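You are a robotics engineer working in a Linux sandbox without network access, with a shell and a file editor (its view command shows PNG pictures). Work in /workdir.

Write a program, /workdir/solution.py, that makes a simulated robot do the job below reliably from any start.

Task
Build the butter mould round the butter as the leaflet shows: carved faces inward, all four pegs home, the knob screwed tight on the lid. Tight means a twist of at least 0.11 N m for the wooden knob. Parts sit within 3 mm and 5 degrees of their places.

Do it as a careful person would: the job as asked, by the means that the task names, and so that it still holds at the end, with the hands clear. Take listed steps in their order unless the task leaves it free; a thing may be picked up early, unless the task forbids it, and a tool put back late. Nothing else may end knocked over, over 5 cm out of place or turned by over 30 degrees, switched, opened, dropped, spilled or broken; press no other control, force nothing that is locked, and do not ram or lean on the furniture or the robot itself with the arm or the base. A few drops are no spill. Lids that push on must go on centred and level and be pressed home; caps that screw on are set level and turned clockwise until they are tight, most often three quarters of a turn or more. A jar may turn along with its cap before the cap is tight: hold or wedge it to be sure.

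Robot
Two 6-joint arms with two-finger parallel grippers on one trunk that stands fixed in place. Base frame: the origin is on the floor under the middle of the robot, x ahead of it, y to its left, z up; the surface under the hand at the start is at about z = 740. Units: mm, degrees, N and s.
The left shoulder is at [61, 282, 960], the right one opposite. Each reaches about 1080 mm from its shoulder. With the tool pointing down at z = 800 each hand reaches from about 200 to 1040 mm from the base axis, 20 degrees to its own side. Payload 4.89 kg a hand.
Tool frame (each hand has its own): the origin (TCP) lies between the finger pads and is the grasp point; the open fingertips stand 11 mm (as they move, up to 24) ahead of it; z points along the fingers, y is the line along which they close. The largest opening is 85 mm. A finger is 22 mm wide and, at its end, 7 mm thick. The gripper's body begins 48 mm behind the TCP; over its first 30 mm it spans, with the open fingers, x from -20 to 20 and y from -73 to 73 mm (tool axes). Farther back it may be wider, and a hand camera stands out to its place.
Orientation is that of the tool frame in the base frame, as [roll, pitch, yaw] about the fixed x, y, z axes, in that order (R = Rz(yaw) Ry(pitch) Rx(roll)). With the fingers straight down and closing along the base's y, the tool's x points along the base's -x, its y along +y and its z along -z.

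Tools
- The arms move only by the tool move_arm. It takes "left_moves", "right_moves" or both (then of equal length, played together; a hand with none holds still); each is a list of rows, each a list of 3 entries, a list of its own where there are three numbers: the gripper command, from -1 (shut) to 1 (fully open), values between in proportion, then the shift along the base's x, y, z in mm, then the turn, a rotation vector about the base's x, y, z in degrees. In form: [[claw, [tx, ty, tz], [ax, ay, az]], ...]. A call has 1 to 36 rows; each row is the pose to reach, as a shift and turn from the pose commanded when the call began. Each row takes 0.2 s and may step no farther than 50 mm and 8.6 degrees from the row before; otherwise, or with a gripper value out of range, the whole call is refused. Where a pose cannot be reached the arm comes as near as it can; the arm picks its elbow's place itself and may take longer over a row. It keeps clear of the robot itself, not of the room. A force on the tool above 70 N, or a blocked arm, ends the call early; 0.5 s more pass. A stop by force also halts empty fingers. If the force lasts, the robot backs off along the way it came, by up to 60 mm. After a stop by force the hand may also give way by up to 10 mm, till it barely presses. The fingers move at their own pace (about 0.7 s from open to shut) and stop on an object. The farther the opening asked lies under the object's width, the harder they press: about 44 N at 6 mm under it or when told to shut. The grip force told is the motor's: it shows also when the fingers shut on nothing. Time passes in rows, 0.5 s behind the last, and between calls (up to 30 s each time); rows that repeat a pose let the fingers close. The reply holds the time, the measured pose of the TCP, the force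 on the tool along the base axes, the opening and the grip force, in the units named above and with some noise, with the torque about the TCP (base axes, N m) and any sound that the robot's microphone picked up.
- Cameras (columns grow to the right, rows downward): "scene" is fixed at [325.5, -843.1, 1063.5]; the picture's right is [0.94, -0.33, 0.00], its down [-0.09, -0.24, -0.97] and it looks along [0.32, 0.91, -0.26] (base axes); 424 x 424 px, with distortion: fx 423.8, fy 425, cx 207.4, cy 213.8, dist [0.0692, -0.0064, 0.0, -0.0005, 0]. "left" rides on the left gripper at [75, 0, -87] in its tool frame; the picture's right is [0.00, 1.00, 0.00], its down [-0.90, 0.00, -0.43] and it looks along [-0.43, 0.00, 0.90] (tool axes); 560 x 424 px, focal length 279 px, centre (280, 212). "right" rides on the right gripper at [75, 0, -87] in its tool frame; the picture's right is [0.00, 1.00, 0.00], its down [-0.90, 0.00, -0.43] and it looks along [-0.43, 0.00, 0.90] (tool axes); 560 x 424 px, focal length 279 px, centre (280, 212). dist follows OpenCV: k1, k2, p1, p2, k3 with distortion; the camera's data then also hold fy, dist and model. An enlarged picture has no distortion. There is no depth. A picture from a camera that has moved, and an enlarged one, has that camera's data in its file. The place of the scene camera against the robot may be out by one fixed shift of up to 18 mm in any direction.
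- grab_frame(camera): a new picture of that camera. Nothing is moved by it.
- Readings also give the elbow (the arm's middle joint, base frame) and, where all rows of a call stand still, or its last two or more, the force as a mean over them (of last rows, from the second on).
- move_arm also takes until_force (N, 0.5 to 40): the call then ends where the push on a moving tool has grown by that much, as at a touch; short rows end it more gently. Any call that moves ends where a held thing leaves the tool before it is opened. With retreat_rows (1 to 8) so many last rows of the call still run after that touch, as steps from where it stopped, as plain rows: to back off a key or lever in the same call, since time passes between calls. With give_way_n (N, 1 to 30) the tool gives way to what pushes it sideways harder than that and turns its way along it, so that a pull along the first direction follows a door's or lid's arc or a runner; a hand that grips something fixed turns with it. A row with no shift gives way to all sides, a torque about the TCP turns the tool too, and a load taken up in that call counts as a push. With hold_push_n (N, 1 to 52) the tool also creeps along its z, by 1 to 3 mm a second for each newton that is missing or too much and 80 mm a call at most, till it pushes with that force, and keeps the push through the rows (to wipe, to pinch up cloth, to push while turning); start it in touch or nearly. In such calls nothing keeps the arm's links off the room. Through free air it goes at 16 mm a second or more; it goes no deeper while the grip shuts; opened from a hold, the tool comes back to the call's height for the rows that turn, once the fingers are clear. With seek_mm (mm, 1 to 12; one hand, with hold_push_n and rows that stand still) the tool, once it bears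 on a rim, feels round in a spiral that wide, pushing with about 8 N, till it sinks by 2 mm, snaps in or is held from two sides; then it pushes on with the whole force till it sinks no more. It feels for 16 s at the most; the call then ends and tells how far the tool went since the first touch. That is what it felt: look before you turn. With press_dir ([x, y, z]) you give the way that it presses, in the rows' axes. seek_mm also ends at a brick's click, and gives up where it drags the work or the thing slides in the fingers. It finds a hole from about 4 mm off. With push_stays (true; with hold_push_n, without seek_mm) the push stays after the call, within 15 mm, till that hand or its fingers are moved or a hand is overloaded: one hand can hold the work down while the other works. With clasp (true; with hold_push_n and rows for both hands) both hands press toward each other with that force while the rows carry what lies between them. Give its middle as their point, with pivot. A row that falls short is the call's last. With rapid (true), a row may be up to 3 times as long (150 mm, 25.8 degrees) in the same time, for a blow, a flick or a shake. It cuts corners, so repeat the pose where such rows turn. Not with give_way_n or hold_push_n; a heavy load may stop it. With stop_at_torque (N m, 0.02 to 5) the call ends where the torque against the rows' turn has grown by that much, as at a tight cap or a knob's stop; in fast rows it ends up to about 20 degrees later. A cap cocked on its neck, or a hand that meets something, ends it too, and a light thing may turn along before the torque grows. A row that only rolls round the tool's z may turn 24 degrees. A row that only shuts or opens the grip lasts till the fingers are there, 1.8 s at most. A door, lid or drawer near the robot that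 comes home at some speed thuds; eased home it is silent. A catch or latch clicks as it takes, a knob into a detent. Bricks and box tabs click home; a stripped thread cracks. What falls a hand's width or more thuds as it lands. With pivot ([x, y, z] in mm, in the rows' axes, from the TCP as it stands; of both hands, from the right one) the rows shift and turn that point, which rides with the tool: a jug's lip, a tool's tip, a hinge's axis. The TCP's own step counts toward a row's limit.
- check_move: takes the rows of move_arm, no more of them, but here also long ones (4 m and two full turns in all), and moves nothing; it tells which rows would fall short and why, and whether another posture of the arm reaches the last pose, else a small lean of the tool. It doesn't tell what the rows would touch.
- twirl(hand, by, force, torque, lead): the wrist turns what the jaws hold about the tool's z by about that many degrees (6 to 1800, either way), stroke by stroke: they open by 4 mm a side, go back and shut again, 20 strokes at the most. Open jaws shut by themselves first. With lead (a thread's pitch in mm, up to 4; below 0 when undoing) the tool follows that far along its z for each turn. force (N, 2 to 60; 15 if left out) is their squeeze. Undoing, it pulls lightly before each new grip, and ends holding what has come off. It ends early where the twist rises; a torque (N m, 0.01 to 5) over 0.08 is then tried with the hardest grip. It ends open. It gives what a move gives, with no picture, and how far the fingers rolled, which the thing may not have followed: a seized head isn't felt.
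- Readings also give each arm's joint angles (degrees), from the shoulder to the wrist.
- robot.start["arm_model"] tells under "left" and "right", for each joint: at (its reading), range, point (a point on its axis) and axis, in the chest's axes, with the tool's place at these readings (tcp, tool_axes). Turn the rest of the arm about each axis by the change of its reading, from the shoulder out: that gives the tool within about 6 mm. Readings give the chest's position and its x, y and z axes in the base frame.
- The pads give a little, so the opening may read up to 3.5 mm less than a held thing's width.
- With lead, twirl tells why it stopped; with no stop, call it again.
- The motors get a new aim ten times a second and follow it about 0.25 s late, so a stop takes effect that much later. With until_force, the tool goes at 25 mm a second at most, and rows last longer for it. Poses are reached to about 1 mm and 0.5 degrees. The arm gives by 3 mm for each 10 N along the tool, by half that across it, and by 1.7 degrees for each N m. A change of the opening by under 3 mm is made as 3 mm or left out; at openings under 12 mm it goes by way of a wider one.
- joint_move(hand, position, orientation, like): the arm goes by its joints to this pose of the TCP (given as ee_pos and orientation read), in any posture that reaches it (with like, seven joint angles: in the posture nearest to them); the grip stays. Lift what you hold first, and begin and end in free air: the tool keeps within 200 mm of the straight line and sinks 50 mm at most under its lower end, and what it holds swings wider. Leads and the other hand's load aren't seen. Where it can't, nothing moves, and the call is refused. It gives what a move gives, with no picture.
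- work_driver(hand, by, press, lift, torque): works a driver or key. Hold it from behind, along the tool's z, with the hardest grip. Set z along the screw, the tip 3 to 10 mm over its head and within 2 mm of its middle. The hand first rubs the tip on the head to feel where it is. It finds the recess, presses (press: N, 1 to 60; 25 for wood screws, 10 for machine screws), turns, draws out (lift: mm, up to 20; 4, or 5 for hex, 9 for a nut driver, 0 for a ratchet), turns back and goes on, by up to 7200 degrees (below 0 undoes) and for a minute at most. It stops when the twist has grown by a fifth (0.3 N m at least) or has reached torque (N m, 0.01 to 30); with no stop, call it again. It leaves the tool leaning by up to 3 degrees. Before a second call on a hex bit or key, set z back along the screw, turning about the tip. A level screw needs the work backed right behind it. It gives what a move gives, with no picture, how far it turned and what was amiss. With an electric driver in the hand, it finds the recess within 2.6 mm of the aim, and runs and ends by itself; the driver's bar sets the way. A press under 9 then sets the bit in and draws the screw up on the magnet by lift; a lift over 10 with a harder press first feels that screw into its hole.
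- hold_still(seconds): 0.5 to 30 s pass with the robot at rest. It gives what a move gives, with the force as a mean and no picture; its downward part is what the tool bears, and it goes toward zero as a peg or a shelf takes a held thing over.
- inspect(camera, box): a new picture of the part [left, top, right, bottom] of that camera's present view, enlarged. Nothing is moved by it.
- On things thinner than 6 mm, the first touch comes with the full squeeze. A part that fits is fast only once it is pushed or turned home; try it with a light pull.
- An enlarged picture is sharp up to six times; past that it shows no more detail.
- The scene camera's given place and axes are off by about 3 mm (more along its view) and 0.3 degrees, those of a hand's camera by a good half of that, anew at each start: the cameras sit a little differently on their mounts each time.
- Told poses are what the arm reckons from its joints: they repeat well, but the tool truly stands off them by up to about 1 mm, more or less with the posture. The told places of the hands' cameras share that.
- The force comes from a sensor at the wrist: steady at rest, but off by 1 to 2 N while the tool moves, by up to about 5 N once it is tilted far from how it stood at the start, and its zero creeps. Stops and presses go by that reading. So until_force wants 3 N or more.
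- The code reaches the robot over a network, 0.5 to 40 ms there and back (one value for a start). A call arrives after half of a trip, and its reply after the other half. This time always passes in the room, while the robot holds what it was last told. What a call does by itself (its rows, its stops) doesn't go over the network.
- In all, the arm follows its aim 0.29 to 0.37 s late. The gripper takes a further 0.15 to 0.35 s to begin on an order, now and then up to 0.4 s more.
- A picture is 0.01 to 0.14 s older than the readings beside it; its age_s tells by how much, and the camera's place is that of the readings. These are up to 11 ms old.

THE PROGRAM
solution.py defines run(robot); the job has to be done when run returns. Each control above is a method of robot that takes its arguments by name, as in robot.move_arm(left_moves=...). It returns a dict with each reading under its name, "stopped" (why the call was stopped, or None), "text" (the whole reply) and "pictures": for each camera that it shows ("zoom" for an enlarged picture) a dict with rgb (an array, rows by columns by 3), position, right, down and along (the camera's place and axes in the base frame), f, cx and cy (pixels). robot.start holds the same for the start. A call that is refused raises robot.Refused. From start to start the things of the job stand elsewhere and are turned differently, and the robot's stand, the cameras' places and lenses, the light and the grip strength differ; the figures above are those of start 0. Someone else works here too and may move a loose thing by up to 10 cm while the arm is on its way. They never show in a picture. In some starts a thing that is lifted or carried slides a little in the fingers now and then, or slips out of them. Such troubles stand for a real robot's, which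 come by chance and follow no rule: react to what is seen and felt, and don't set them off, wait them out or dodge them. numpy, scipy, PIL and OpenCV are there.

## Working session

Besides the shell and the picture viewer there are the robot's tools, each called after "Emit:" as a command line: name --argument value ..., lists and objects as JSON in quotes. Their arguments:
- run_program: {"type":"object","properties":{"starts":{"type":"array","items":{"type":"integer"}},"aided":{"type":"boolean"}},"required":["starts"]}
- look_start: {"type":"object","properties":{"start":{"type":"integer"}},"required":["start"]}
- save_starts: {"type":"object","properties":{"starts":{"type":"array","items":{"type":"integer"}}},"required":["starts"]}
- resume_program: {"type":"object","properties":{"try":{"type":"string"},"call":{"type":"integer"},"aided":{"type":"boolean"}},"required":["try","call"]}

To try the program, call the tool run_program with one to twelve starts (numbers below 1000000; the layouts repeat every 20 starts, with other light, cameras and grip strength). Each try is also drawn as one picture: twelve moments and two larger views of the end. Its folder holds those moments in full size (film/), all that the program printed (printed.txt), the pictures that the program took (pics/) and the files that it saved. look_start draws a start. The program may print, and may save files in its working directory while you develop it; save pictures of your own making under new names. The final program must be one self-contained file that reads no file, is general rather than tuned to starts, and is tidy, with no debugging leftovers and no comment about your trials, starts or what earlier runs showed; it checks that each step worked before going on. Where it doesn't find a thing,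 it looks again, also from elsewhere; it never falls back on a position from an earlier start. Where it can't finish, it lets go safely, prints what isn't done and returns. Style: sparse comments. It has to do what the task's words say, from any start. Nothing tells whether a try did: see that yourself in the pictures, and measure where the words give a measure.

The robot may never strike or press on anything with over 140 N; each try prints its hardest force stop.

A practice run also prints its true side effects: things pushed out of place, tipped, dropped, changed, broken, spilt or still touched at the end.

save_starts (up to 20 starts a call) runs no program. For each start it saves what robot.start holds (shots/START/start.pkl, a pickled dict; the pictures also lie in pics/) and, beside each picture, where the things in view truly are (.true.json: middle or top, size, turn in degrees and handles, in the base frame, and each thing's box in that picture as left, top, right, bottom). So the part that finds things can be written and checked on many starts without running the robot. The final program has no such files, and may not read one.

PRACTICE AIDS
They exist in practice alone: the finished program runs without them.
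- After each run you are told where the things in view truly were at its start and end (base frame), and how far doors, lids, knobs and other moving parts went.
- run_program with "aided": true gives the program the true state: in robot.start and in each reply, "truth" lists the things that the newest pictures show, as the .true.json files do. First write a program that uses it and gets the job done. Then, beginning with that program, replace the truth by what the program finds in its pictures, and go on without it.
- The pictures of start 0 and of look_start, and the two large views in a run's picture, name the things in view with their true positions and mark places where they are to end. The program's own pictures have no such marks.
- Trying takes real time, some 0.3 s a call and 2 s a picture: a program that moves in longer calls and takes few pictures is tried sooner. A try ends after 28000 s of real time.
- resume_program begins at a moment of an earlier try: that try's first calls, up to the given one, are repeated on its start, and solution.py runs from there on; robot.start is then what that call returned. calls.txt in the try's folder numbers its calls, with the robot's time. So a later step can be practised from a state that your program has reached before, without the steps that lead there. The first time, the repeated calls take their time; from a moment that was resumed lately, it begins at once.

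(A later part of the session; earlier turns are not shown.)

```bash
cd /workdir && ls runs | tail -30 && grep -E "INJ|leads|plan|put down|grip |Trying" runs/040_start*/log.txt | cut -c1-220 | head -200
```

```text
037_start106
037_start107
037_start108
037_start109
037_start110
037_start111
038_start112
038_start113
038_start114
038_start115
038_start116
038_start117
038_start118
038_start119
038_start120
038_start121
038_start122
038_start123
040_start121
040_start20
040_start22
040_start24
040_start26
040_start27
040_start28
040_start29
040_start30
040_start33
040_start34
040_start38
runs/040_start121/log.txt:    plan 1 right [ 442.4 -234.8  748.   154.2    0. ] direct True grip 5 w 16 lean 0 tilt 0
runs/040_start121/log.txt:    grip 0.0 -> w 15.8 ff 24.4
runs/040_start121/log.txt:    grip 27.0 -> w 27.4 ff 0.0
runs/040_start121/log.txt:    plan 1 right [ 493.  -259.3  748.   154.3    0. ] direct True grip 5 w 16 lean 0 tilt 0
runs/040_start121/log.txt:    grip 0.0 -> w 15.8 ff 24.5
runs/040_start121/log.txt:    grip 27.0 -> w 27.4 ff 0.0
runs/040_start121/log.txt:    plan 2 left [440.9 276.2 744.   72.8   0. ] direct True grip 4 w 48 lean 0 tilt 0
runs/040_start121/log.txt:    grip 45.2 -> w 47.9 ff 8.8
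runs/040_start121/log.txt:    grip 59.0 -> w 59.8 ff 0.2
runs/040_start121/log.txt:    plan 2 left [ 624.1  317.5  748.  -102.9    0. ] direct True grip 5 w 16 lean 0 tilt 0
runs/040_start121/log.txt:    grip 0.0 -> w 15.8 ff 24.7
runs/040_start121/log.txt:    grip 27.0 -> w 26.6 ff 0.0
runs/040_start121/log.txt:    grip 0.0 -> w 15.8 ff 25.1
runs/040_start121/log.txt:    grip 27.0 -> w 26.6 ff 0.1
runs/040_start121/log.txt:    plan 3 left [ 678.9  304.8  748.  -102.8    0. ] direct True grip 4 w 16 lean 0 tilt 0
runs/040_start121/log.txt:    grip 0.0 -> w 15.8 ff 25.3
runs/040_start121/log.txt:    grip 27.0 -> w 26.6 ff 0.0
runs/040_start121/log.txt:    grip 0.0 -> w 15.8 ff 24.9
runs/040_start121/log.txt:    grip 27.0 -> w 26.6 ff 0.1
runs/040_start121/log.txt:    plan 3 right [ 664.1 -242.1  747.    82.     0. ] direct True grip 0 w 11 lean 0 tilt 0
runs/040_start121/log.txt:    grip 0.0 -> w 11.2 ff 24.9
runs/040_start121/log.txt:    grip 22.0 -> w 22.3 ff 0.1
runs/040_start121/log.txt:    plan 3 right [ 650.8 -337.7  747.    80.5    0. ] direct True grip 0 w 11 lean 0 tilt 0
runs/040_start121/log.txt:    grip 0.0 -> w 11.2 ff 25.1
runs/040_start121/log.txt:    grip 22.0 -> w 22.3 ff 0.0
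runs/040_start121/log.txt:    plan 3 right [ 657.2 -290.   747.    82.6    0. ] direct True grip 0 w 11 lean 0 tilt 0
runs/040_start121/log.txt:    grip 0.0 -> w 11.2 ff 24.5
runs/040_start121/log.txt:    grip 22.0 -> w 22.0 ff 0.1
runs/040_start121/log.txt:    plan 3 right [ 670.  -194.7  747.    81.7    0. ] direct True grip 0 w 11 lean 0 tilt 0
runs/040_start121/log.txt:    grip 0.0 -> w 11.2 ff 25.3
runs/040_start121/log.txt:    grip 22.0 -> w 22.0 ff 0.2
runs/040_start121/log.txt:    plan 1 right [ 524.2 -446.5  740.     9.     0. ] direct True grip 0 w 54 lean 0 tilt 0
runs/040_start121/log.txt:    grip 0.0 -> w 54.0 ff 24.6
runs/040_start121/log.txt:    grip 65.0 -> w 65.5 ff 0.1
runs/040_start121/log.txt:    plan 0 right [ 746.7 -230.   740.    -0.     0. ] direct True grip 0 w 35.5 lean 0 tilt 0
runs/040_start121/log.txt:    grip 0.0 -> w 35.6 ff 25.3
runs/040_start20/log.txt:    plan 3 left [537.4 343.2 744.   64.8   0. ] direct True grip 4 w 48 lean 0 tilt 0
runs/040_start20/log.txt:    grip 45.2 -> w 47.2 ff 11.3
runs/040_start20/log.txt:    grip 73.0 -> w 73.2 ff 0.1
runs/040_start20/log.txt:    grip 0.0 -> w 0.0 ff 34.0
runs/040_start20/log.txt:    INJECTED DROP butter [466.9 495.4 813.8  65.1  58. ] call 40
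runs/040_start20/log.txt:Trying again: the butter slipped out of the fingers
runs/040_start20/log.txt:    leads [479.3 492.2 740.   63.7   0. ] err [0.3 0.2 0.5] yaw -0.3 tilt 0
runs/040_start20/log.txt:    plan 40 left [479.3 492.2 740.   63.7   0. ] direct True grip 4 w 48 lean 0 tilt 0
runs/040_start20/log.txt:    grip 45.2 -> w 47.6 ff 12.1
runs/040_start20/log.txt:    put down at [516.9 675.4 740.   45.    0. ] hand [517.1 675.6 786.2  45.    0. ]
runs/040_start20/log.txt:    grip 59.0 -> w 59.1 ff 0.1
runs/040_start20/log.txt:    plan 2 left [516.9 675.4 740.   45.    0. ] direct True grip 4 w 48 lean 0 tilt 0
runs/040_start20/log.txt:    grip 45.2 -> w 47.2 ff 12.0
runs/040_start20/log.txt:    grip 73.0 -> w 73.2 ff 0.1
runs/040_start20/log.txt:    grip 0.0 -> w 0.0 ff 34.1
runs/040_start20/log.txt:    INJECTED DROP butter [525.8 453.6 816.7  45.2  58. ] call 87
runs/040_start20/log.txt:Trying again: the butter slipped out of the fingers
runs/040_start20/log.txt:    leads [519.2 477.6 740.   50.7   0. ] err [ 0.2 -0.4  0.5] yaw -0.3 tilt 0
runs/040_start20/log.txt:    plan 52 left [519.2 477.6 740.   50.7   0. ] direct True grip 4 w 48 lean 0 tilt 0
runs/040_start20/log.txt:    grip 45.2 -> w 47.2 ff 11.9
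runs/040_start20/log.txt:    put down at [510.8 658.6 740.   45.    0. ] hand [510.7 658.5 783.7  45.    0. ]
runs/040_start20/log.txt:    grip 59.0 -> w 59.1 ff 0.1
runs/040_start22/log.txt:    plan 2 right [ 840.7 -430.8  740.    89.6    0. ] direct True grip 1 w 54 lean 0 tilt 0
runs/040_start22/log.txt:    grip 0.0 -> w 53.9 ff 41.4
runs/040_start22/log.txt:    grip 79.0 -> w 79.0 ff 0.1
runs/040_start22/log.txt:    grip 0.0 -> w 0.0 ff 33.9
runs/040_start22/log.txt:    INJECTED DROP lid [ 492.2 -449.6  811.8   89.2   60. ] call 41
runs/040_start22/log.txt:Trying again: the lid slipped out of the fingers
runs/040_start22/log.txt:    leads [ 492.1 -447.3  740.   -85.8    0. ] err [ 0.1 -0.3  0. ] yaw 0.2 tilt 0
runs/040_start22/log.txt:    plan 33 right [ 492.1 -447.3  740.   -85.8    0. ] direct True grip 0 w 54 lean 0 tilt 0
runs/040_start22/log.txt:    grip 0.0 -> w 53.9 ff 40.9
runs/040_start22/log.txt:    put down at [ 427.2 -624.6  740.   -45.     0. ] hand [ 427.  -624.4  773.2  -45.     0. ]
runs/040_start22/log.txt:    grip 65.0 -> w 65.1 ff 0.0
runs/040_start22/log.txt:    plan 0 right [ 427.2 -624.6  740.   -45.     0. ] direct True grip 0 w 54 lean 0 tilt 0
runs/040_start22/log.txt:    grip 0.0 -> w 53.9 ff 42.3
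runs/040_start22/log.txt:    grip 79.0 -> w 79.0 ff 0.0
runs/040_start22/log.txt:    grip 0.0 -> w 0.0 ff 32.8
runs/040_start22/log.txt:    INJECTED DROP lid [ 540.5 -429.3  815.5  -45.6   60.1] call 89
runs/040_start22/log.txt:Trying again: the lid slipped out of the fingers
runs/040_start22/log.txt:    leads [ 514.  -463.1  740.   151.6    0. ] err [-0.  -0.1  0. ] yaw -0.4 tilt 0
runs/040_start22/log.txt:    plan 25 right [ 514.  -463.1  740.   151.6    0. ] direct True grip 1 w 54 lean 0 tilt 0
runs/040_start22/log.txt:    grip 0.0 -> w 53.9 ff 42.0
runs/040_start22/log.txt:    put down at [ 435.5 -604.3  740.   135.     0. ] hand [ 435.4 -604.2  772.8  -45.     0. ]
runs/040_start22/log.txt:    grip 65.0 -> w 65.1 ff 0.1
runs/040_start22/log.txt:    plan 0 right [ 435.5 -604.3  740.   135.     0. ] direct True grip 1 w 54 lean 0 tilt 0
runs/040_start22/log.txt:    grip 0.0 -> w 53.9 ff 41.0
runs/040_start22/log.txt:    grip 79.0 -> w 79.0 ff 0.1
runs/040_start22/log.txt:    grip 0.0 -> w 0.0 ff 31.4
runs/040_start22/log.txt:    INJECTED DROP lid [ 540.1 -429.5  802.3  134.9   59.9] call 136
runs/040_start22/log.txt:Trying again: the lid slipped out of the fingers
runs/040_start22/log.txt:    leads [ 533.8 -436.7  740.   124.2    0. ] err [-0.2  0.3  0. ] yaw 0.2 tilt 0
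runs/040_start22/log.txt:    plan 33 right [ 533.8 -436.7  740.   124.2    0. ] direct True grip 1 w 54 lean 0 tilt 0
runs/040_start22/log.txt:    grip 0.0 -> w 53.9 ff 41.2
runs/040_start22/log.txt:    put down at [ 445.1 -594.5  740.   135.     0. ] hand [ 445.  -594.4  773.1  -45.     0. ]
runs/040_start22/log.txt:    grip 65.0 -> w 65.1 ff 0.2
runs/040_start24/log.txt:    plan 1 left [408.9 250.7 744.  101.7   0. ] direct True grip 5 w 48 lean 0 tilt 0
runs/040_start24/log.txt:    grip 45.2 -> w 47.9 ff 8.1
runs/040_start24/log.txt:    grip 73.0 -> w 72.8 ff 0.1
runs/040_start24/log.txt:    grip 0.0 -> w 0.0 ff 17.7
runs/040_start24/log.txt:    INJECTED DROP butter [464.3 472.7 822.7 101.5  58.1] call 40
runs/040_start24/log.txt:Trying again: the butter slipped out of the fingers
runs/040_start24/log.txt:    leads [478.1 460.9 740.  111.6   0. ] err [0.1 0.9 0.5] yaw -0.4 tilt 0
runs/040_start24/log.txt:    plan 55 left [478.1 460.9 740.  111.6   0. ] direct True grip 4 w 48 lean 0 tilt 0
runs/040_start24/log.txt:    grip 45.2 -> w 47.9 ff 8.8
runs/040_start24/log.txt:    put down at [444.3 632.7 740.   45.    0. ] hand [444.2 632.6 787.9  45.    0. ]
runs/040_start24/log.txt:    grip 59.0 -> w 59.7 ff 0.1
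runs/040_start24/log.txt:    plan 0 left [444.3 632.7 740.   45.    0. ] direct True grip 4 w 48 lean 0 tilt 0
runs/040_start24/log.txt:    grip 45.2 -> w 47.9 ff 7.7
runs/040_start24/log.txt:Trying again: the butter slipped out of the fingers
runs/040_start24/log.txt:    leads [442.5 635.  740.   46.2   0. ] err [-0.5  1.   0.5] yaw 0.2 tilt 0
runs/040_start24/log.txt:    plan 32 left [442.5 635.  740.   46.2   0. ] direct True grip 4 w 48 lean 0 tilt 0
runs/040_start24/log.txt:    grip 45.2 -> w 47.9 ff 8.7
runs/040_start24/log.txt:    put down at [508.6 382.5 740.   -0.    0. ] hand [508.7 382.5 786.2  -0.    0. ]
runs/040_start24/log.txt:    grip 59.0 -> w 59.7 ff 0.0
runs/040_start26/log.txt:    plan 1 left [485.6 251.8 744.   58.6   0. ] direct True grip 4 w 48 lean 0 tilt 0
runs/040_start26/log.txt:    grip 45.2 -> w 47.7 ff 9.9
runs/040_start26/log.txt:    grip 73.0 -> w 73.5 ff 0.0
runs/040_start26/log.txt:    grip 0.0 -> w 0.0 ff 24.8
runs/040_start26/log.txt:    INJECTED DROP butter [469.1 499.1 836.4  58.8  58.1] call 40
runs/040_start26/log.txt:Trying again: the butter slipped out of the fingers
runs/040_start26/log.txt:    leads [487.4 509.3 740.   48.4   0. ] err [-0.6  0.3  0.5] yaw 0.4 tilt 0
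runs/040_start26/log.txt:    plan 32 left [487.4 509.3 740.   48.4   0. ] direct True grip 4 w 48 lean 0 tilt 0
runs/040_start26/log.txt:    grip 45.2 -> w 47.7 ff 9.1
runs/040_start26/log.txt:    put down at [459.1 654.1 740.   45.    0. ] hand [458.9 654.  783.4  45.    0. ]
runs/040_start26/log.txt:    grip 59.0 -> w 59.7 ff 0.0
runs/040_start26/log.txt:    plan 0 left [459.1 654.1 740.   45.    0. ] direct True grip 4 w 48 lean 0 tilt 0
runs/040_start26/log.txt:    grip 45.2 -> w 47.7 ff 9.4
runs/040_start26/log.txt:    grip 73.0 -> w 73.5 ff 0.0
runs/040_start26/log.txt:    grip 0.0 -> w 0.0 ff 25.3
runs/040_start26/log.txt:    INJECTED DROP butter [526.1 454.1 802.   45.   58.1] call 87
runs/040_start26/log.txt:Trying again: the butter slipped out of the fingers
runs/040_start26/log.txt:    leads [526.6 458.9 740.   45.    0. ] err [-1.4 -0.1  0.5] yaw -0.0 tilt 0
runs/040_start26/log.txt:    plan 58 left [526.6 458.9 740.   45.    0. ] direct True grip 4 w 48 lean 0 tilt 0
runs/040_start26/log.txt:    grip 45.2 -> w 47.7 ff 9.4
runs/040_start26/log.txt:    put down at [401.1 604.1 740.   45.    0. ] hand [401.5 604.6 783.2  45.    0. ]
runs/040_start26/log.txt:    grip 59.0 -> w 59.7 ff 0.2
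runs/040_start27/log.txt:    plan 0 right [ 777.4 -528.   740.   135.2    0. ] direct True grip 1 w 54 lean 0 tilt 0
runs/040_start27/log.txt:    grip 0.0 -> w 54.0 ff 24.0
runs/040_start27/log.txt:    grip 79.0 -> w 79.6 ff 0.0
runs/040_start27/log.txt:    grip 0.0 -> w 0.0 ff 19.3
runs/040_start27/log.txt:    INJECTED DROP lid [ 500.5 -479.8  916.7  135.6   60. ] call 41
runs/040_start27/log.txt:Trying again: the lid slipped out of the fingers
runs/040_start27/log.txt:    leads [ 480.1 -498.1  740.   134.8    0. ] err [ 0.1 -0.1  0. ] yaw -0.2 tilt 0
runs/040_start27/log.txt:    plan 16 right [ 480.1 -498.1  740.   134.8    0. ] direct True grip 1 w 54 lean 0 tilt 0
runs/040_start27/log.txt:    grip 0.0 -> w 54.0 ff 24.4
runs/040_start27/log.txt:    put down at [ 460.5 -674.8  740.   135.     0. ] hand [ 460.7 -675.   772.8  -45.     0. ]
runs/040_start27/log.txt:    grip 65.0 -> w 65.6 ff 0.1
runs/040_start27/log.txt:    plan 0 right [ 460.5 -674.8  740.   135.     0. ] direct True grip 1 w 54 lean 0 tilt 0
runs/040_start27/log.txt:    grip 0.0 -> w 54.0 ff 23.9
runs/040_start27/log.txt:    grip 79.0 -> w 79.2 ff 0.0
runs/040_start27/log.txt:    grip 0.0 -> w 0.0 ff 17.1
runs/040_start27/log.txt:    INJECTED DROP lid [ 499.8 -479.5  919.   135.    60. ] call 88
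runs/040_start27/log.txt:Trying again: the lid slipped out of the fingers
runs/040_start27/log.txt:    leads [ 495.9 -490.8  740.   -66.8    0. ] err [-0.1  0.2  0. ] yaw 0.2 tilt 0
runs/040_start27/log.txt:    plan 25 right [ 495.9 -490.8  740.   -66.8    0. ] direct True grip 0 w 54 lean 0 tilt 0
runs/040_start27/log.txt:    grip 0.0 -> w 54.0 ff 24.0
runs/040_start27/log.txt:    put down at [ 459.8 -674.5  740.   -45.     0. ] hand [ 459.5 -674.2  773.1  -45.     0. ]
runs/040_start27/log.txt:    grip 65.0 -> w 65.6 ff 0.0
runs/040_start27/log.txt:    plan 0 right [ 459.8 -674.5  740.   -45.     0. ] direct True grip 0 w 54 lean 0 tilt 0
runs/040_start27/log.txt:    grip 0.0 -> w 54.0 ff 23.4
runs/040_start27/log.txt:    grip 79.0 -> w 79.6 ff 0.1
runs/040_start27/log.txt:    grip 0.0 -> w 0.0 ff 19.1
runs/040_start27/log.txt:    INJECTED DROP lid [ 500.5 -479.3  853.9  -44.8   60.1] call 136
runs/040_start27/log.txt:Trying again: the lid slipped out of the fingers
runs/040_start27/log.txt:    leads [ 474.8 -488.4  740.   150.     0. ] err [-0.2 -0.4  0. ] yaw 0.0 tilt 0
runs/040_start27/log.txt:    plan 25 right [ 474.8 -488.4  740.   150.     0. ] direct True grip 1 w 54 lean 0 tilt 0
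runs/040_start27/log.txt:    grip 0.0 -> w 54.0 ff 24.0
runs/040_start27/log.txt:    put down at [ 455.5 -664.3  740.   135.     0. ] hand [ 455.7 -664.5  772.9  -45.     0. ]
runs/040_start27/log.txt:    grip 65.0 -> w 65.6 ff 0.0
runs/040_start28/log.txt:    plan 2 left [512.6 299.7 744.   84.6   0. ] direct True grip 4 w 48 lean 0 tilt 0
runs/040_start28/log.txt:    grip 45.2 -> w 48.1 ff 7.4
runs/040_start28/log.txt:    grip 73.0 -> w 72.7 ff 0.0
runs/040_start28/log.txt:    grip 0.0 -> w 0.0 ff 26.6
runs/040_start28/log.txt:    INJECTED DROP butter [463.6 483.1 794.6  84.7  58. ] call 40
runs/040_start28/log.txt:Trying again: the butter slipped out of the fingers
runs/040_start28/log.txt:    leads [461.3 486.4 740.   84.4   0. ] err [0.3 1.4 0.5] yaw 0.4 tilt 0
runs/040_start28/log.txt:    plan 52 left [461.3 486.4 740.   84.4   0. ] direct True grip 4 w 48 lean 0 tilt 0
runs/040_start28/log.txt:    grip 45.2 -> w 47.5 ff 8.5
runs/040_start28/log.txt:    put down at [433.6 648.1 740.   45.    0. ] hand [433.4 647.9 788.2  45.    0. ]
runs/040_start28/log.txt:    leads [ 432.5  650.7  740.  -134.7    0. ] err [0.5 1.7 0.5] yaw 0.3 tilt 0
runs/040_start28/log.txt:    plan 32 left [ 432.5  650.7  740.  -134.7    0. ] direct True grip 5 w 48 lean 0 tilt 0
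runs/040_start28/log.txt:    grip 45.2 -> w 47.5 ff 8.6
runs/040_start28/log.txt:    put down at [ 582.8  665.5  740.  -135.     0. ] hand [583.  665.7 786.1  45.    0. ]
runs/040_start28/log.txt:    grip 59.0 -> w 59.6 ff 0.0
runs/040_start29/log.txt:    plan 3 left [488.8 279.4 744.   76.1   0. ] direct True grip 4 w 48 lean 0 tilt 0
runs/040_start29/log.txt:    grip 45.2 -> w 47.5 ff 8.8
runs/040_start29/log.txt:    grip 73.0 -> w 73.6 ff 0.0
runs/040_start29/log.txt:    grip 0.0 -> w 0.0 ff 32.5
runs/040_start29/log.txt:    INJECTED DROP butter [464.3 488.8 798.6  75.9  58.1] call 40
runs/040_start29/log.txt:Trying again: the butter slipped out of the fingers
runs/040_start29/log.txt:    leads [464.8 484.9 740.   76.    0. ] err [ 0.8 -0.1  0.5] yaw 0.0 tilt 0
runs/040_start29/log.txt:    plan 34 left [464.8 484.9 740.   76.    0. ] direct True grip 4 w 48 lean 0 tilt 0
runs/040_start29/log.txt:    grip 45.2 -> w 47.5 ff 9.4
runs/040_start29/log.txt:    put down at [434.3 648.8 740.   45.    0. ] hand [434.  648.5 786.9  45.    0. ]
runs/040_start29/log.txt:    grip 59.0 -> w 59.5 ff 0.1
runs/040_start29/log.txt:    plan 2 left [434.3 648.8 740.   45.    0. ] direct True grip 4 w 48 lean 0 tilt 0
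runs/040_start29/log.txt:    grip 45.2 -> w 47.5 ff 8.8
runs/040_start29/log.txt:    grip 73.0 -> w 73.6 ff 0.1
runs/040_start29/log.txt:    grip 0.0 -> w 0.0 ff 33.5
runs/040_start29/log.txt:    INJECTED DROP butter [526.1 452.8 804.7  45.1  58.1] call 87
runs/040_start29/log.txt:Trying again: the butter slipped out of the fingers
runs/040_start29/log.txt:    leads [515.7 449.8 740.   41.8   0. ] err [ 0.7 -0.2  0.5] yaw -0.2 tilt 0
runs/040_start29/log.txt:    plan 55 left [515.7 449.8 740.   41.8   0. ] direct True grip 4 w 48 lean 0 tilt 0
runs/040_start29/log.txt:    grip 45.2 -> w 47.5 ff 8.9
```

```bash
cd /workdir && wc -l src/*.py && cat build.sh && cat src/c_parts.py
```

```text
  285 src/a_geometry.py
  455 src/b_vision.py
  259 src/c_hand.py
  151 src/c_parts.py
  603 src/d_job.py
   95 src/z_debug.py
 1848 total
#!/bin/bash
cd /workdir
cat src/a_geometry.py src/b_vision.py src/c_parts.py src/c_hand.py src/d_job.py > solution.py
[ "$1" = final ] || cat src/z_debug.py >> solution.py
[ -n "$2" ] && cat $2 >> solution.py
python3 -c "import solution" && wc -l solution.py
# ---------------------------------------------------------------- parts

UPRIGHT, HALF_TURN = np.eye(4), pose(yaw=180)
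TWO_WAYS, ALL_ROUND = (0, 180), range(0, 360, 30)
SLANTING, STEEPEST = 26.0, 63.0


class Grip:
    """The hand's pose on a part, the part's width there and how much wider the fingers open.

    A final grip may bring the part into the mould; any other only moves it to a better place.
    detours is how often the part has to be set down on the way from this grip to a new, final one.
    """

    def __init__(self, shape, frame, width, margin=16, cost=0, final=False):
        self.frame, self.width, self.margin, self.cost, self.final = frame, width, margin, cost, final
        self.standoff = carry(inv(frame), shape.corners)[:, 2].max() + 30
        wide = hand_points(width + margin)
        self.sweep = np.vstack([hand_points(width)] + [wide + (0, 0, back) for back in (0, 25, 50)])
        self.slanting = tilt_of(frame) > SLANTING
        self.detours = 4

    def suits(self, rest):
        """Whether the hand stays above the table with the part resting so."""
        return tilt_of(rest @ self.frame) < STEEPEST and carry(rest @ self.frame, self.sweep)[:, 2].min() > 0.2


def pinches(shape, spot, width, leans=(0,), depth=0.0, past=np.inf, **traits):
    """Grips that close along the spot's y and lean about it to either side.

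    The fingertips go depth beyond the spot, but their corners at most past beyond its yz plane.
    """
    grips = []
    for lean, spin in itertools.product(sorted({*leans, *np.negative(leans)}), TWO_WAYS):
        sine, cosine = np.abs(pose(pitch=lean)[[0, 2], 2])
        back = finger_reach(width) - min(depth, (past - 11 * cosine) / (sine + 1e-6))
        grips.append(Grip(shape, pose(yaw=spin) @ spot @ pose(pitch=lean) @ pose(z=back), width, **traits))
    return grips


class Kind:
    """A sort of part.

    At first it stands on one side of the robot, with its foot so high over the table. play is how far
    it may stray on the bed, lies are the ways it can rest on the table and turns those it fits in.
    Its twins are the further changes of pose after which it looks the same. bite is how far the fingers
    may shut under its width, and sure is the score that tells it from things like it.
    """

    def __init__(self, name, shape, count, side, foot, play, grips, lies=(UPRIGHT,), turns=TWO_WAYS,
                 reversible=False, bite=np.inf, sure=0.7):
        self.name, self.shape, self.count, self.side = name, shape, count, side
        self.grips, self.turns, self.bite, self.sure = grips, turns, bite, sure
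        self.stored = pose(z=TABLE + foot)
        self.play = np.array([play[0], play[1], 0, 0, 0, play[2]])
        self.round = turns is ALL_ROUND
        self.twins = [pose(yaw=yaw) for yaw in range(0, 180, 30 if self.round else 180)]
        self.twins += reversible * [pose(z=2 * shape.middle[2], pitch=180)]
        centred = [lie @ pose(*-shape.middle, spin) for lie in lies for spin in TWO_WAYS]
        self.rests = [raised(at, -carry(at, shape.corners)[:, 2].min()) for at in centred]
        for rest in 3 * self.rests:
            usable = [grip for grip in grips if grip.suits(rest)]
            fewest = min((0 if grip.final else grip.detours for grip in usable), default=4)
            for grip in usable:
                grip.detours = min(grip.detours, fewest + 1)


END_BOARD = Kind(
    "end board", END, 2, "right", 8, (1.5, 8, 2),
    pinches(END, pose(z=45, yaw=90), 16, (0, 12, 24), final=True)
    + pinches(END, pose(z=61, yaw=90), 16, (0, 20, 40), margin=12, cost=8, final=True)
    + pinches(END, pose(z=62), 56, (0, 30, 45, 60), depth=5, past=6.5, margin=14, cost=5)
    + pinches(END, pose(z=64), 56, (90,), depth=8, past=6.5, margin=14, cost=60)
    + pinches(END, pose(-6, 50, 37.9, 90, 0, 90), 27.8, margin=14, cost=60)
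    + pinches(END, pose(-6, -50, 37.9, 90, 0, 90), 27.8, margin=14, cost=60),
    lies=(UPRIGHT, pose(pitch=90)), reversible=True)
COLD_BUTTER = Kind(
    "butter", BUTTER, 1, "left", 4, (4, 4, 3),
    pinches(BUTTER, pose(z=22), 48, (0, 12, 24), final=True)
    + pinches(BUTTER, pose(z=27.5), 48, (45,), depth=4)
    + pinches(BUTTER, pose(z=27.5, roll=90), 51.8, (0, 45), depth=4),
    lies=(UPRIGHT, pose(pitch=90), pose(roll=90)), reversible=True, bite=2.8, sure=0.73)
CARVED_SIDE = Kind(
    "carved side", SIDE, 2, "left", 8, (6, 8, 3),
    pinches(SIDE, pose(-15, 0, 47), 16, (0, 12, 24), final=True)
    + pinches(SIDE, pose(-15, 0, 61), 16, (0, 20, 40), margin=12, cost=8, final=True)
    + pinches(SIDE, pose(87.25, 0, 32, 90), 21.5, (60,), past=2, margin=8, cost=40)
    + pinches(SIDE, pose(-87.25, 0, 32, 90), 21.5, (60,), past=2, margin=8, cost=40)
    + pinches(SIDE, pose(0, 5, 37.5, roll=90), 75, margin=10, cost=90)
    + pinches(SIDE, pose(0, -5, 37.5, roll=-90), 75, margin=10, cost=90),
    lies=(UPRIGHT, pose(roll=90)), turns=(0,), reversible=True, sure=SURE)
LOCKING_PEG = Kind(
    "peg", PEG, 4, "right", 7, (3, 3, 4),
    pinches(PEG, pose(z=60.5), 11, final=True)
    + pinches(PEG, pose(z=63), 11, (12, 24), cost=1, final=True)
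    + pinches(PEG, pose(z=63, yaw=90), 22, (0, 12, 24), margin=10, cost=4, final=True)
    + pinches(PEG, pose(z=67), 11, (35, 45, 55), past=9, margin=14, cost=8, final=True)
    + pinches(PEG, pose(z=48, yaw=90), 22, (35, 45, 55), past=4, margin=12, cost=8, final=True)
    + pinches(PEG, pose(z=62, yaw=90), 22, (45, 55), past=4, margin=12, cost=14, final=True)
    + pinches(PEG, pose(z=52), 11, (90, 125), depth=8, past=8, margin=12, cost=10)
    + pinches(PEG, pose(z=52, yaw=90), 22, (90, 125), depth=4, past=4, margin=12, cost=10)
    + pinches(PEG, pose(z=19, yaw=90), 7.4, (90, 125), depth=4, past=4, margin=14, cost=20)
    + pinches(PEG, pose(0, 4, 38.5, roll=90), 77, margin=8, cost=30)
    + pinches(PEG, pose(0, -4, 38.5, roll=-90), 77, margin=8, cost=30),
    lies=(pose(roll=90), pose(pitch=90)), sure=SURE)
MOULD_LID = Kind(
    "lid", LID, 1, "right", 0, (3, 3, 3),
    pinches(LID, pose(z=12.8), 54, final=True)
    + pinches(LID, pose(z=14), 54, (12,), cost=5, final=True)
    + pinches(LID, pose(z=11), 54, (45,), margin=12)
    + pinches(LID, pose(z=7.5), 54, (135,), margin=8)
    + pinches(LID, pose(z=14, roll=180), 54, margin=8)
    + pinches(LID, pose(35, 0, 11.15, roll=90), 22.3, (0, 45), margin=12),
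    lies=(UPRIGHT, pose(pitch=90), pose(roll=90), pose(roll=154.3)))
WOODEN_KNOB = Kind(
    "knob", KNOB, 1, "right", 0, (3, 3, 0),
    pinches(KNOB, pose(z=21), 35.5, final=True)
    + pinches(KNOB, pose(z=27.5), 35.5, (20, 35, 50), depth=6, margin=14)
    + pinches(KNOB, pose(z=27.5), 35.5, (75, 100), depth=6, margin=14, cost=60)
    + pinches(KNOB, pose(z=23), 35.5, (122, 135), depth=6, margin=14, cost=60),
    lies=(UPRIGHT, pose(pitch=75)), turns=ALL_ROUND, sure=0.66)
MIDDLE_GRIPS = pinches(SIDE, pose(z=47), 16, (0, 12, 24))


class Load:
    """A held part: its grip, its pose in the hand and where it was picked up."""

    def __init__(self, kind, grip, seat, source):
        self.kind, self.grip, self.seat, self.source = kind, grip, seat, source
        self.for_mould = False


class Piece:
    """A part that is on the bed, and its pose in the bed's frame."""

    def __init__(self, kind, at):
        self.kind, self.at = kind, at
        self.seen = False


class Trail:
    """What is known of the loose parts of one kind.

    leads are the poses they were seen in, room is the free room round them if it was surveyed,
    haunts are places where one was lost and misses the poses of the hand that failed to get one.
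    """

    def __init__(self):
        self.leads, self.room, self.haunts, self.misses = [], None, [], []
```

```bash
cd /workdir && grep -E "INJ|leads|plan|Trying|survey" runs/040_start{29,30,33,34,38}/log.txt | cut -c1-200 | head -120; ls; cat tmp/x_body.py | head -80
```

```text
runs/040_start29/log.txt:    plan 3 left [488.8 279.4 744.   76.1   0. ] direct True grip 4 w 48 lean 0 tilt 0
runs/040_start29/log.txt:    INJECTED DROP butter [464.3 488.8 798.6  75.9  58.1] call 40
runs/040_start29/log.txt:Trying again: the butter slipped out of the fingers
runs/040_start29/log.txt:> survey left t=70 call 40 real 174
runs/040_start29/log.txt:    leads [464.8 484.9 740.   76.    0. ] err [ 0.8 -0.1  0.5] yaw 0.0 tilt 0
runs/040_start29/log.txt:    plan 34 left [464.8 484.9 740.   76.    0. ] direct True grip 4 w 48 lean 0 tilt 0
runs/040_start29/log.txt:    plan 2 left [434.3 648.8 740.   45.    0. ] direct True grip 4 w 48 lean 0 tilt 0
runs/040_start29/log.txt:    INJECTED DROP butter [526.1 452.8 804.7  45.1  58.1] call 87
runs/040_start29/log.txt:Trying again: the butter slipped out of the fingers
runs/040_start29/log.txt:> survey left t=154 call 87 real 395
runs/040_start29/log.txt:    leads [515.7 449.8 740.   41.8   0. ] err [ 0.7 -0.2  0.5] yaw -0.2 tilt 0
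runs/040_start29/log.txt:    plan 55 left [515.7 449.8 740.   41.8   0. ] direct True grip 4 w 48 lean 0 tilt 0
runs/040_start30/log.txt:    plan 0 right [ 620.6 -532.1  740.   135.7    0. ] direct True grip 1 w 54 lean 0 tilt 0
runs/040_start30/log.txt:    INJECTED DROP lid [ 641.4 -512.9  901.1  135.8   59.8] call 40
runs/040_start30/log.txt:Trying again: the lid slipped out of the fingers
runs/040_start30/log.txt:> survey right t=72 call 40 real 178
runs/040_start30/log.txt:    leads [ 656.1 -501.   740.   -50.8    0. ] err [-0.9 -0.   0. ] yaw 0.2 tilt 0
runs/040_start30/log.txt:    plan 31 right [ 656.1 -501.   740.   -50.8    0. ] direct True grip 0 w 54 lean 0 tilt 0
runs/040_start30/log.txt:    plan 0 right [ 431.4 -587.9  740.   -45.     0. ] direct True grip 0 w 54 lean 0 tilt 0
runs/040_start30/log.txt:    INJECTED DROP lid [ 451.9 -568.5  882.3  -45.3   60. ] call 88
runs/040_start30/log.txt:Trying again: the lid slipped out of the fingers
runs/040_start30/log.txt:> survey right t=168 call 88 real 440
runs/040_start30/log.txt:    leads [ 366.8 -646.5  774.   -62.3  168.3] err [-0.5  0.6  0.3] yaw -0.3 tilt 168
runs/040_start30/log.txt:    plan 152 right [ 366.8 -646.5  774.   -62.3  168.3] direct False grip 10 w 54 lean 135 tilt 33
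runs/040_start30/log.txt:    plan 85 right [ 529.4 -704.4  799.   -45.    90. ] direct False grip 6 w 54 lean 45 tilt 45
runs/040_start30/log.txt:    plan 0 right [ 541.4 -716.5  740.   -45.     0. ] direct True grip 0 w 54 lean 0 tilt 0
runs/040_start30/log.txt:    plan 0 right [ 541.4 -716.5  740.   -45.     0. ] direct True grip 0 w 54 lean 0 tilt 0
runs/040_start30/log.txt:    INJECTED DROP lid [ 561.7 -696.4  871.4  -44.7   60. ] call 185
runs/040_start30/log.txt:Trying again: the lid slipped out of the fingers
runs/040_start30/log.txt:> survey right t=372 call 185 real 968
runs/040_start30/log.txt:    leads [ 444.5 -821.3  740.8  144.2    1.2] err [-1.4  0.1  0.7] yaw 0.2 tilt 0
runs/040_start30/log.txt:    plan 102 right [ 444.5 -821.3  740.8  144.2    1.2] direct True grip 3 w 54 lean 12 tilt 12
runs/040_start33/log.txt:    plan 1 right [ 520.1 -524.4  740.   133.9    0. ] direct True grip 1 w 54 lean 0 tilt 0
runs/040_start33/log.txt:    INJECTED DROP lid [ 541.  -504.3  817.4  133.9   59.9] call 39
runs/040_start33/log.txt:Trying again: the lid slipped out of the fingers
runs/040_start33/log.txt:> survey right t=71 call 39 real 175
runs/040_start33/log.txt:    leads [ 513.3 -509.7  740.   -52.4    0. ] err [0.3 0.3 0. ] yaw -0.4 tilt 0
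runs/040_start33/log.txt:    plan 35 right [ 513.3 -509.7  740.   -52.4    0. ] direct True grip 0 w 54 lean 0 tilt 0
runs/040_start33/log.txt:    plan 1 right [ 506.  -699.3  740.   -45.     0. ] direct True grip 0 w 54 lean 0 tilt 0
runs/040_start33/log.txt:    INJECTED DROP lid [ 526.6 -677.7  814.4  -44.9   60.1] call 87
runs/040_start33/log.txt:Trying again: the lid slipped out of the fingers
runs/040_start33/log.txt:> survey right t=166 call 87 real 414
runs/040_start33/log.txt:    leads [ 513.6 -695.9  740.   -40.4    0. ] err [0.6 0.1 0. ] yaw -0.4 tilt 0
runs/040_start33/log.txt:    plan 31 right [ 513.6 -695.9  740.   -40.4    0. ] direct True grip 0 w 54 lean 0 tilt 0
runs/040_start33/log.txt:    plan 1 right [ 371.6 -597.7  740.   -45.     0. ] direct True grip 0 w 54 lean 0 tilt 0
runs/040_start33/log.txt:    INJECTED DROP lid [ 392.7 -576.5  793.2  -45.1   59.8] call 134
runs/040_start33/log.txt:Trying again: the lid slipped out of the fingers
runs/040_start33/log.txt:> survey right t=261 call 134 real 661
runs/040_start33/log.txt:    leads [ 386.9 -571.4  740.   151.2    0. ] err [0.9 0.6 0. ] yaw 0.2 tilt 0
runs/040_start33/log.txt:    plan 23 right [ 386.9 -571.4  740.   151.2    0. ] direct True grip 1 w 54 lean 0 tilt 0
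runs/040_start34/log.txt:    plan 1 right [ 731.3 -446.2  740.    19.2    0. ] direct True grip 0 w 54 lean 0 tilt 0
runs/040_start34/log.txt:    INJECTED DROP lid [ 721.8 -418.7  891.8   19.7   60.1] call 39
runs/040_start34/log.txt:Trying again: the lid slipped out of the fingers
runs/040_start34/log.txt:> survey right t=74 call 39 real 176
runs/040_start34/log.txt:    leads [ 713.4 -439.5  740.    32.2    0. ] err [-0.6  0.5  0. ] yaw 0.2 tilt 0
runs/040_start34/log.txt:    plan 27 right [ 713.4 -439.5  740.    32.2    0. ] direct True grip 0 w 54 lean 0 tilt 0
runs/040_start34/log.txt:    plan 1 right [ 476.8 -578.7  740.   -45.     0. ] direct True grip 0 w 54 lean 0 tilt 0
runs/040_start34/log.txt:    INJECTED DROP lid [ 497.5 -557.1  940.2  -44.8   60. ] call 87
runs/040_start34/log.txt:Trying again: the lid slipped out of the fingers
runs/040_start34/log.txt:> survey right t=171 call 87 real 430
runs/040_start34/log.txt:    leads [ 479.9 -578.7  740.   -36.9    0. ] err [-0.1  1.3  0. ] yaw 0.1 tilt 0
runs/040_start34/log.txt:    plan 36 right [ 479.9 -578.7  740.   -36.9    0. ] direct True grip 0 w 54 lean 0 tilt 0
runs/040_start34/log.txt:    plan 1 right [ 337.5 -642.1  740.   -45.     0. ] direct True grip 0 w 54 lean 0 tilt 0
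runs/040_start34/log.txt:    INJECTED DROP lid [ 357.6 -621.8  929.9  -44.5   59.9] call 134
runs/040_start34/log.txt:Trying again: the lid slipped out of the fingers
runs/040_start34/log.txt:> survey right t=265 call 134 real 688
runs/040_start34/log.txt:    leads [ 364.4 -644.3  740.   -36.3    0. ] err [0.4 0.7 0. ] yaw -0.3 tilt 0
runs/040_start34/log.txt:    plan 25 right [ 364.4 -644.3  740.   -36.3    0. ] direct True grip 0 w 54 lean 0 tilt 0
runs/040_start38/log.txt:    plan 1 right [ 691.7 -422.5  740.   132.4    0. ] direct True grip 1 w 54 lean 0 tilt 0
runs/040_start38/log.txt:    INJECTED DROP lid [ 713.3 -403.2  936.5  132.2   59.9] call 39
runs/040_start38/log.txt:Trying again: the lid slipped out of the fingers
runs/040_start38/log.txt:> survey right t=70 call 39 real 170
runs/040_start38/log.txt:    leads [ 698.3 -382.5  740.   -58.1    0. ] err [ 0.3 -0.5  0. ] yaw -0.1 tilt 0
runs/040_start38/log.txt:    plan 29 right [ 698.3 -382.5  740.   -58.1    0. ] direct True grip 0 w 54 lean 0 tilt 0
runs/040_start38/log.txt:    plan 1 right [ 433.3 -508.2  740.   -45.     0. ] direct True grip 0 w 54 lean 0 tilt 0
runs/040_start38/log.txt:    INJECTED DROP lid [ 453.8 -488.2  891.9  -45.2   60. ] call 87
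runs/040_start38/log.txt:Trying again: the lid slipped out of the fingers
runs/040_start38/log.txt:> survey right t=166 call 87 real 419
runs/040_start38/log.txt:    leads [ 450.3 -491.6  740.   -48.1    0. ] err [ 0.3 -0.6  0. ] yaw -0.1 tilt 0
runs/040_start38/log.txt:    plan 25 right [ 450.3 -491.6  740.   -48.1    0. ] direct True grip 0 w 54 lean 0 tilt 0
runs/040_start38/log.txt:    plan 1 right [ 438.8 -648.2  740.   -45.     0. ] direct True grip 0 w 54 lean 0 tilt 0
runs/040_start38/log.txt:Trying again: the lid slipped out of the fingers
runs/040_start38/log.txt:> survey right t=255 call 130 real 652
runs/040_start38/log.txt:    leads [ 439.6 -648.9  740.   134.8    0. ] err [ 0.6 -0.9  0. ] yaw -0.2 tilt 0
runs/040_start38/log.txt:    plan 28 right [ 439.6 -648.9  740.   134.8    0. ] direct True grip 1 w 54 lean 0 tilt 0
build.sh
pics
runs
shots
solution.py
src
src_030
src_035
src_036
start0
tmp
_X = {}
_rise = Hand.rise
def rise(self, *a):
    load = self.load
    if load and _X['plan'].get(load.kind.name, 0) > 0 and sys._getframe(1).f_code.co_name == 'close_in' and (
            _X['plan'].get('again') or not _X['job'].trails[load.kind].room or load.kind.count > 1 and tilt_of(load.source) < 3):
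        _X['plan'][load.kind.name] -= 1
        rng = _X['rng']; s = _X['plan'].get('s', 1)
        off = np.r_[rng.uniform(-12, 12) * s, rng.uniform(-25, 25) * s, 0, rng.uniform(-20, 20) * s, rng.uniform(-20, 20) * s, 0]
        if 'roll' in _X['plan']:
            if load.kind is COLD_BUTTER: self.go(raised(self.aim, 40))
            here = self.aim[:2, 3]; to = np.array(_X['plan'].get('to', here), float)
            self.go(raised(self.aim, 90)); self.go(pose(*to - here) @ self.aim)
            turns = [self.aim @ pose(roll=r * _X['plan']['roll']) for r in (1, -1)]
            self.go(min(turns, key=self.strain))
            self.go(raised(self.aim, TABLE + rng.uniform(*_X['plan']['h']) - self.aim[2, 3]))
        else:
            self.go(raised(self.aim, rng.uniform(10, 55)) @ nudge(off))
        self.load = None; at = self.at @ load.seat
        self.grip(min(85, load.grip.width + 25)); self.grip(0)
        print('    INJECTED DROP', load.kind.name, _v6(at), 'call', _D['calls'])
        raise Dropped(load.kind, at)
    _rise(self, *a)
Hand.rise = rise
_tighten = Job.tighten
def tighten(self, angle):
    if _X['plan'].get('undo'):
        _X['plan']['undo'] = 0
        self.hand.twirl(200, THREAD_PITCH, force=15, torque=KNOB_TORQUE); return True
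    if _X['plan'].get('twirl'): return _tighten(self, angle)
    self.hand.twirl(100, THREAD_PITCH, force=15, torque=KNOB_TORQUE)
    raise GiveUp('experiment ends at twirl')
Job.tighten = tighten
_attempt = Job.attempt
def attempt(self, step, *a):
    name = [n for n in dir(Job) if getattr(getattr(self, n, None), '__func__', None) is step.__func__][0]
    if name == _X['plan'].get('until'):
        for kn in _X['plan'].get('then', ()):
            kind = dict(butter=COLD_BUTTER, knob=WOODEN_KNOB, lid=MOULD_LID, peg=LOCKING_PEG)[kn]
            print('> then', kn)
            _attempt(self, self.fetch, kind, lambda: pose(z=117))
            self.hand.check_load(self.hand.look())
            self.leave(); self.trails[kind].room = None
        raise GiveUp('experiment ends')
    return _attempt(self, step, *a)
Job.attempt = attempt
_look = Hand.look
def look(self, *a):
    if time.time() - _D['t0'] > _LIMIT and not _X.get('over'):
        _X['over'] = 1; raise GiveUp('experiment out of time')
    return _look(self, *a)
Hand.look = look
_init = Job.__init__
def init(self, robot):
    _init(self, robot); _X['job'] = self
    here = np.r_[robot.start['left_ee_pos'], robot.start['right_ee_pos']]
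    s = min(_TABLE, key=lambda s: norm(here - _TABLE[s][0]))
    _X['plan'] = dict(_TABLE[s][1]); _X['rng'] = np.random.default_rng(s + _X['plan'].get('seed', 0))
    print('> experiment', s, str(_X['plan']))
Job.__init__ = init
```

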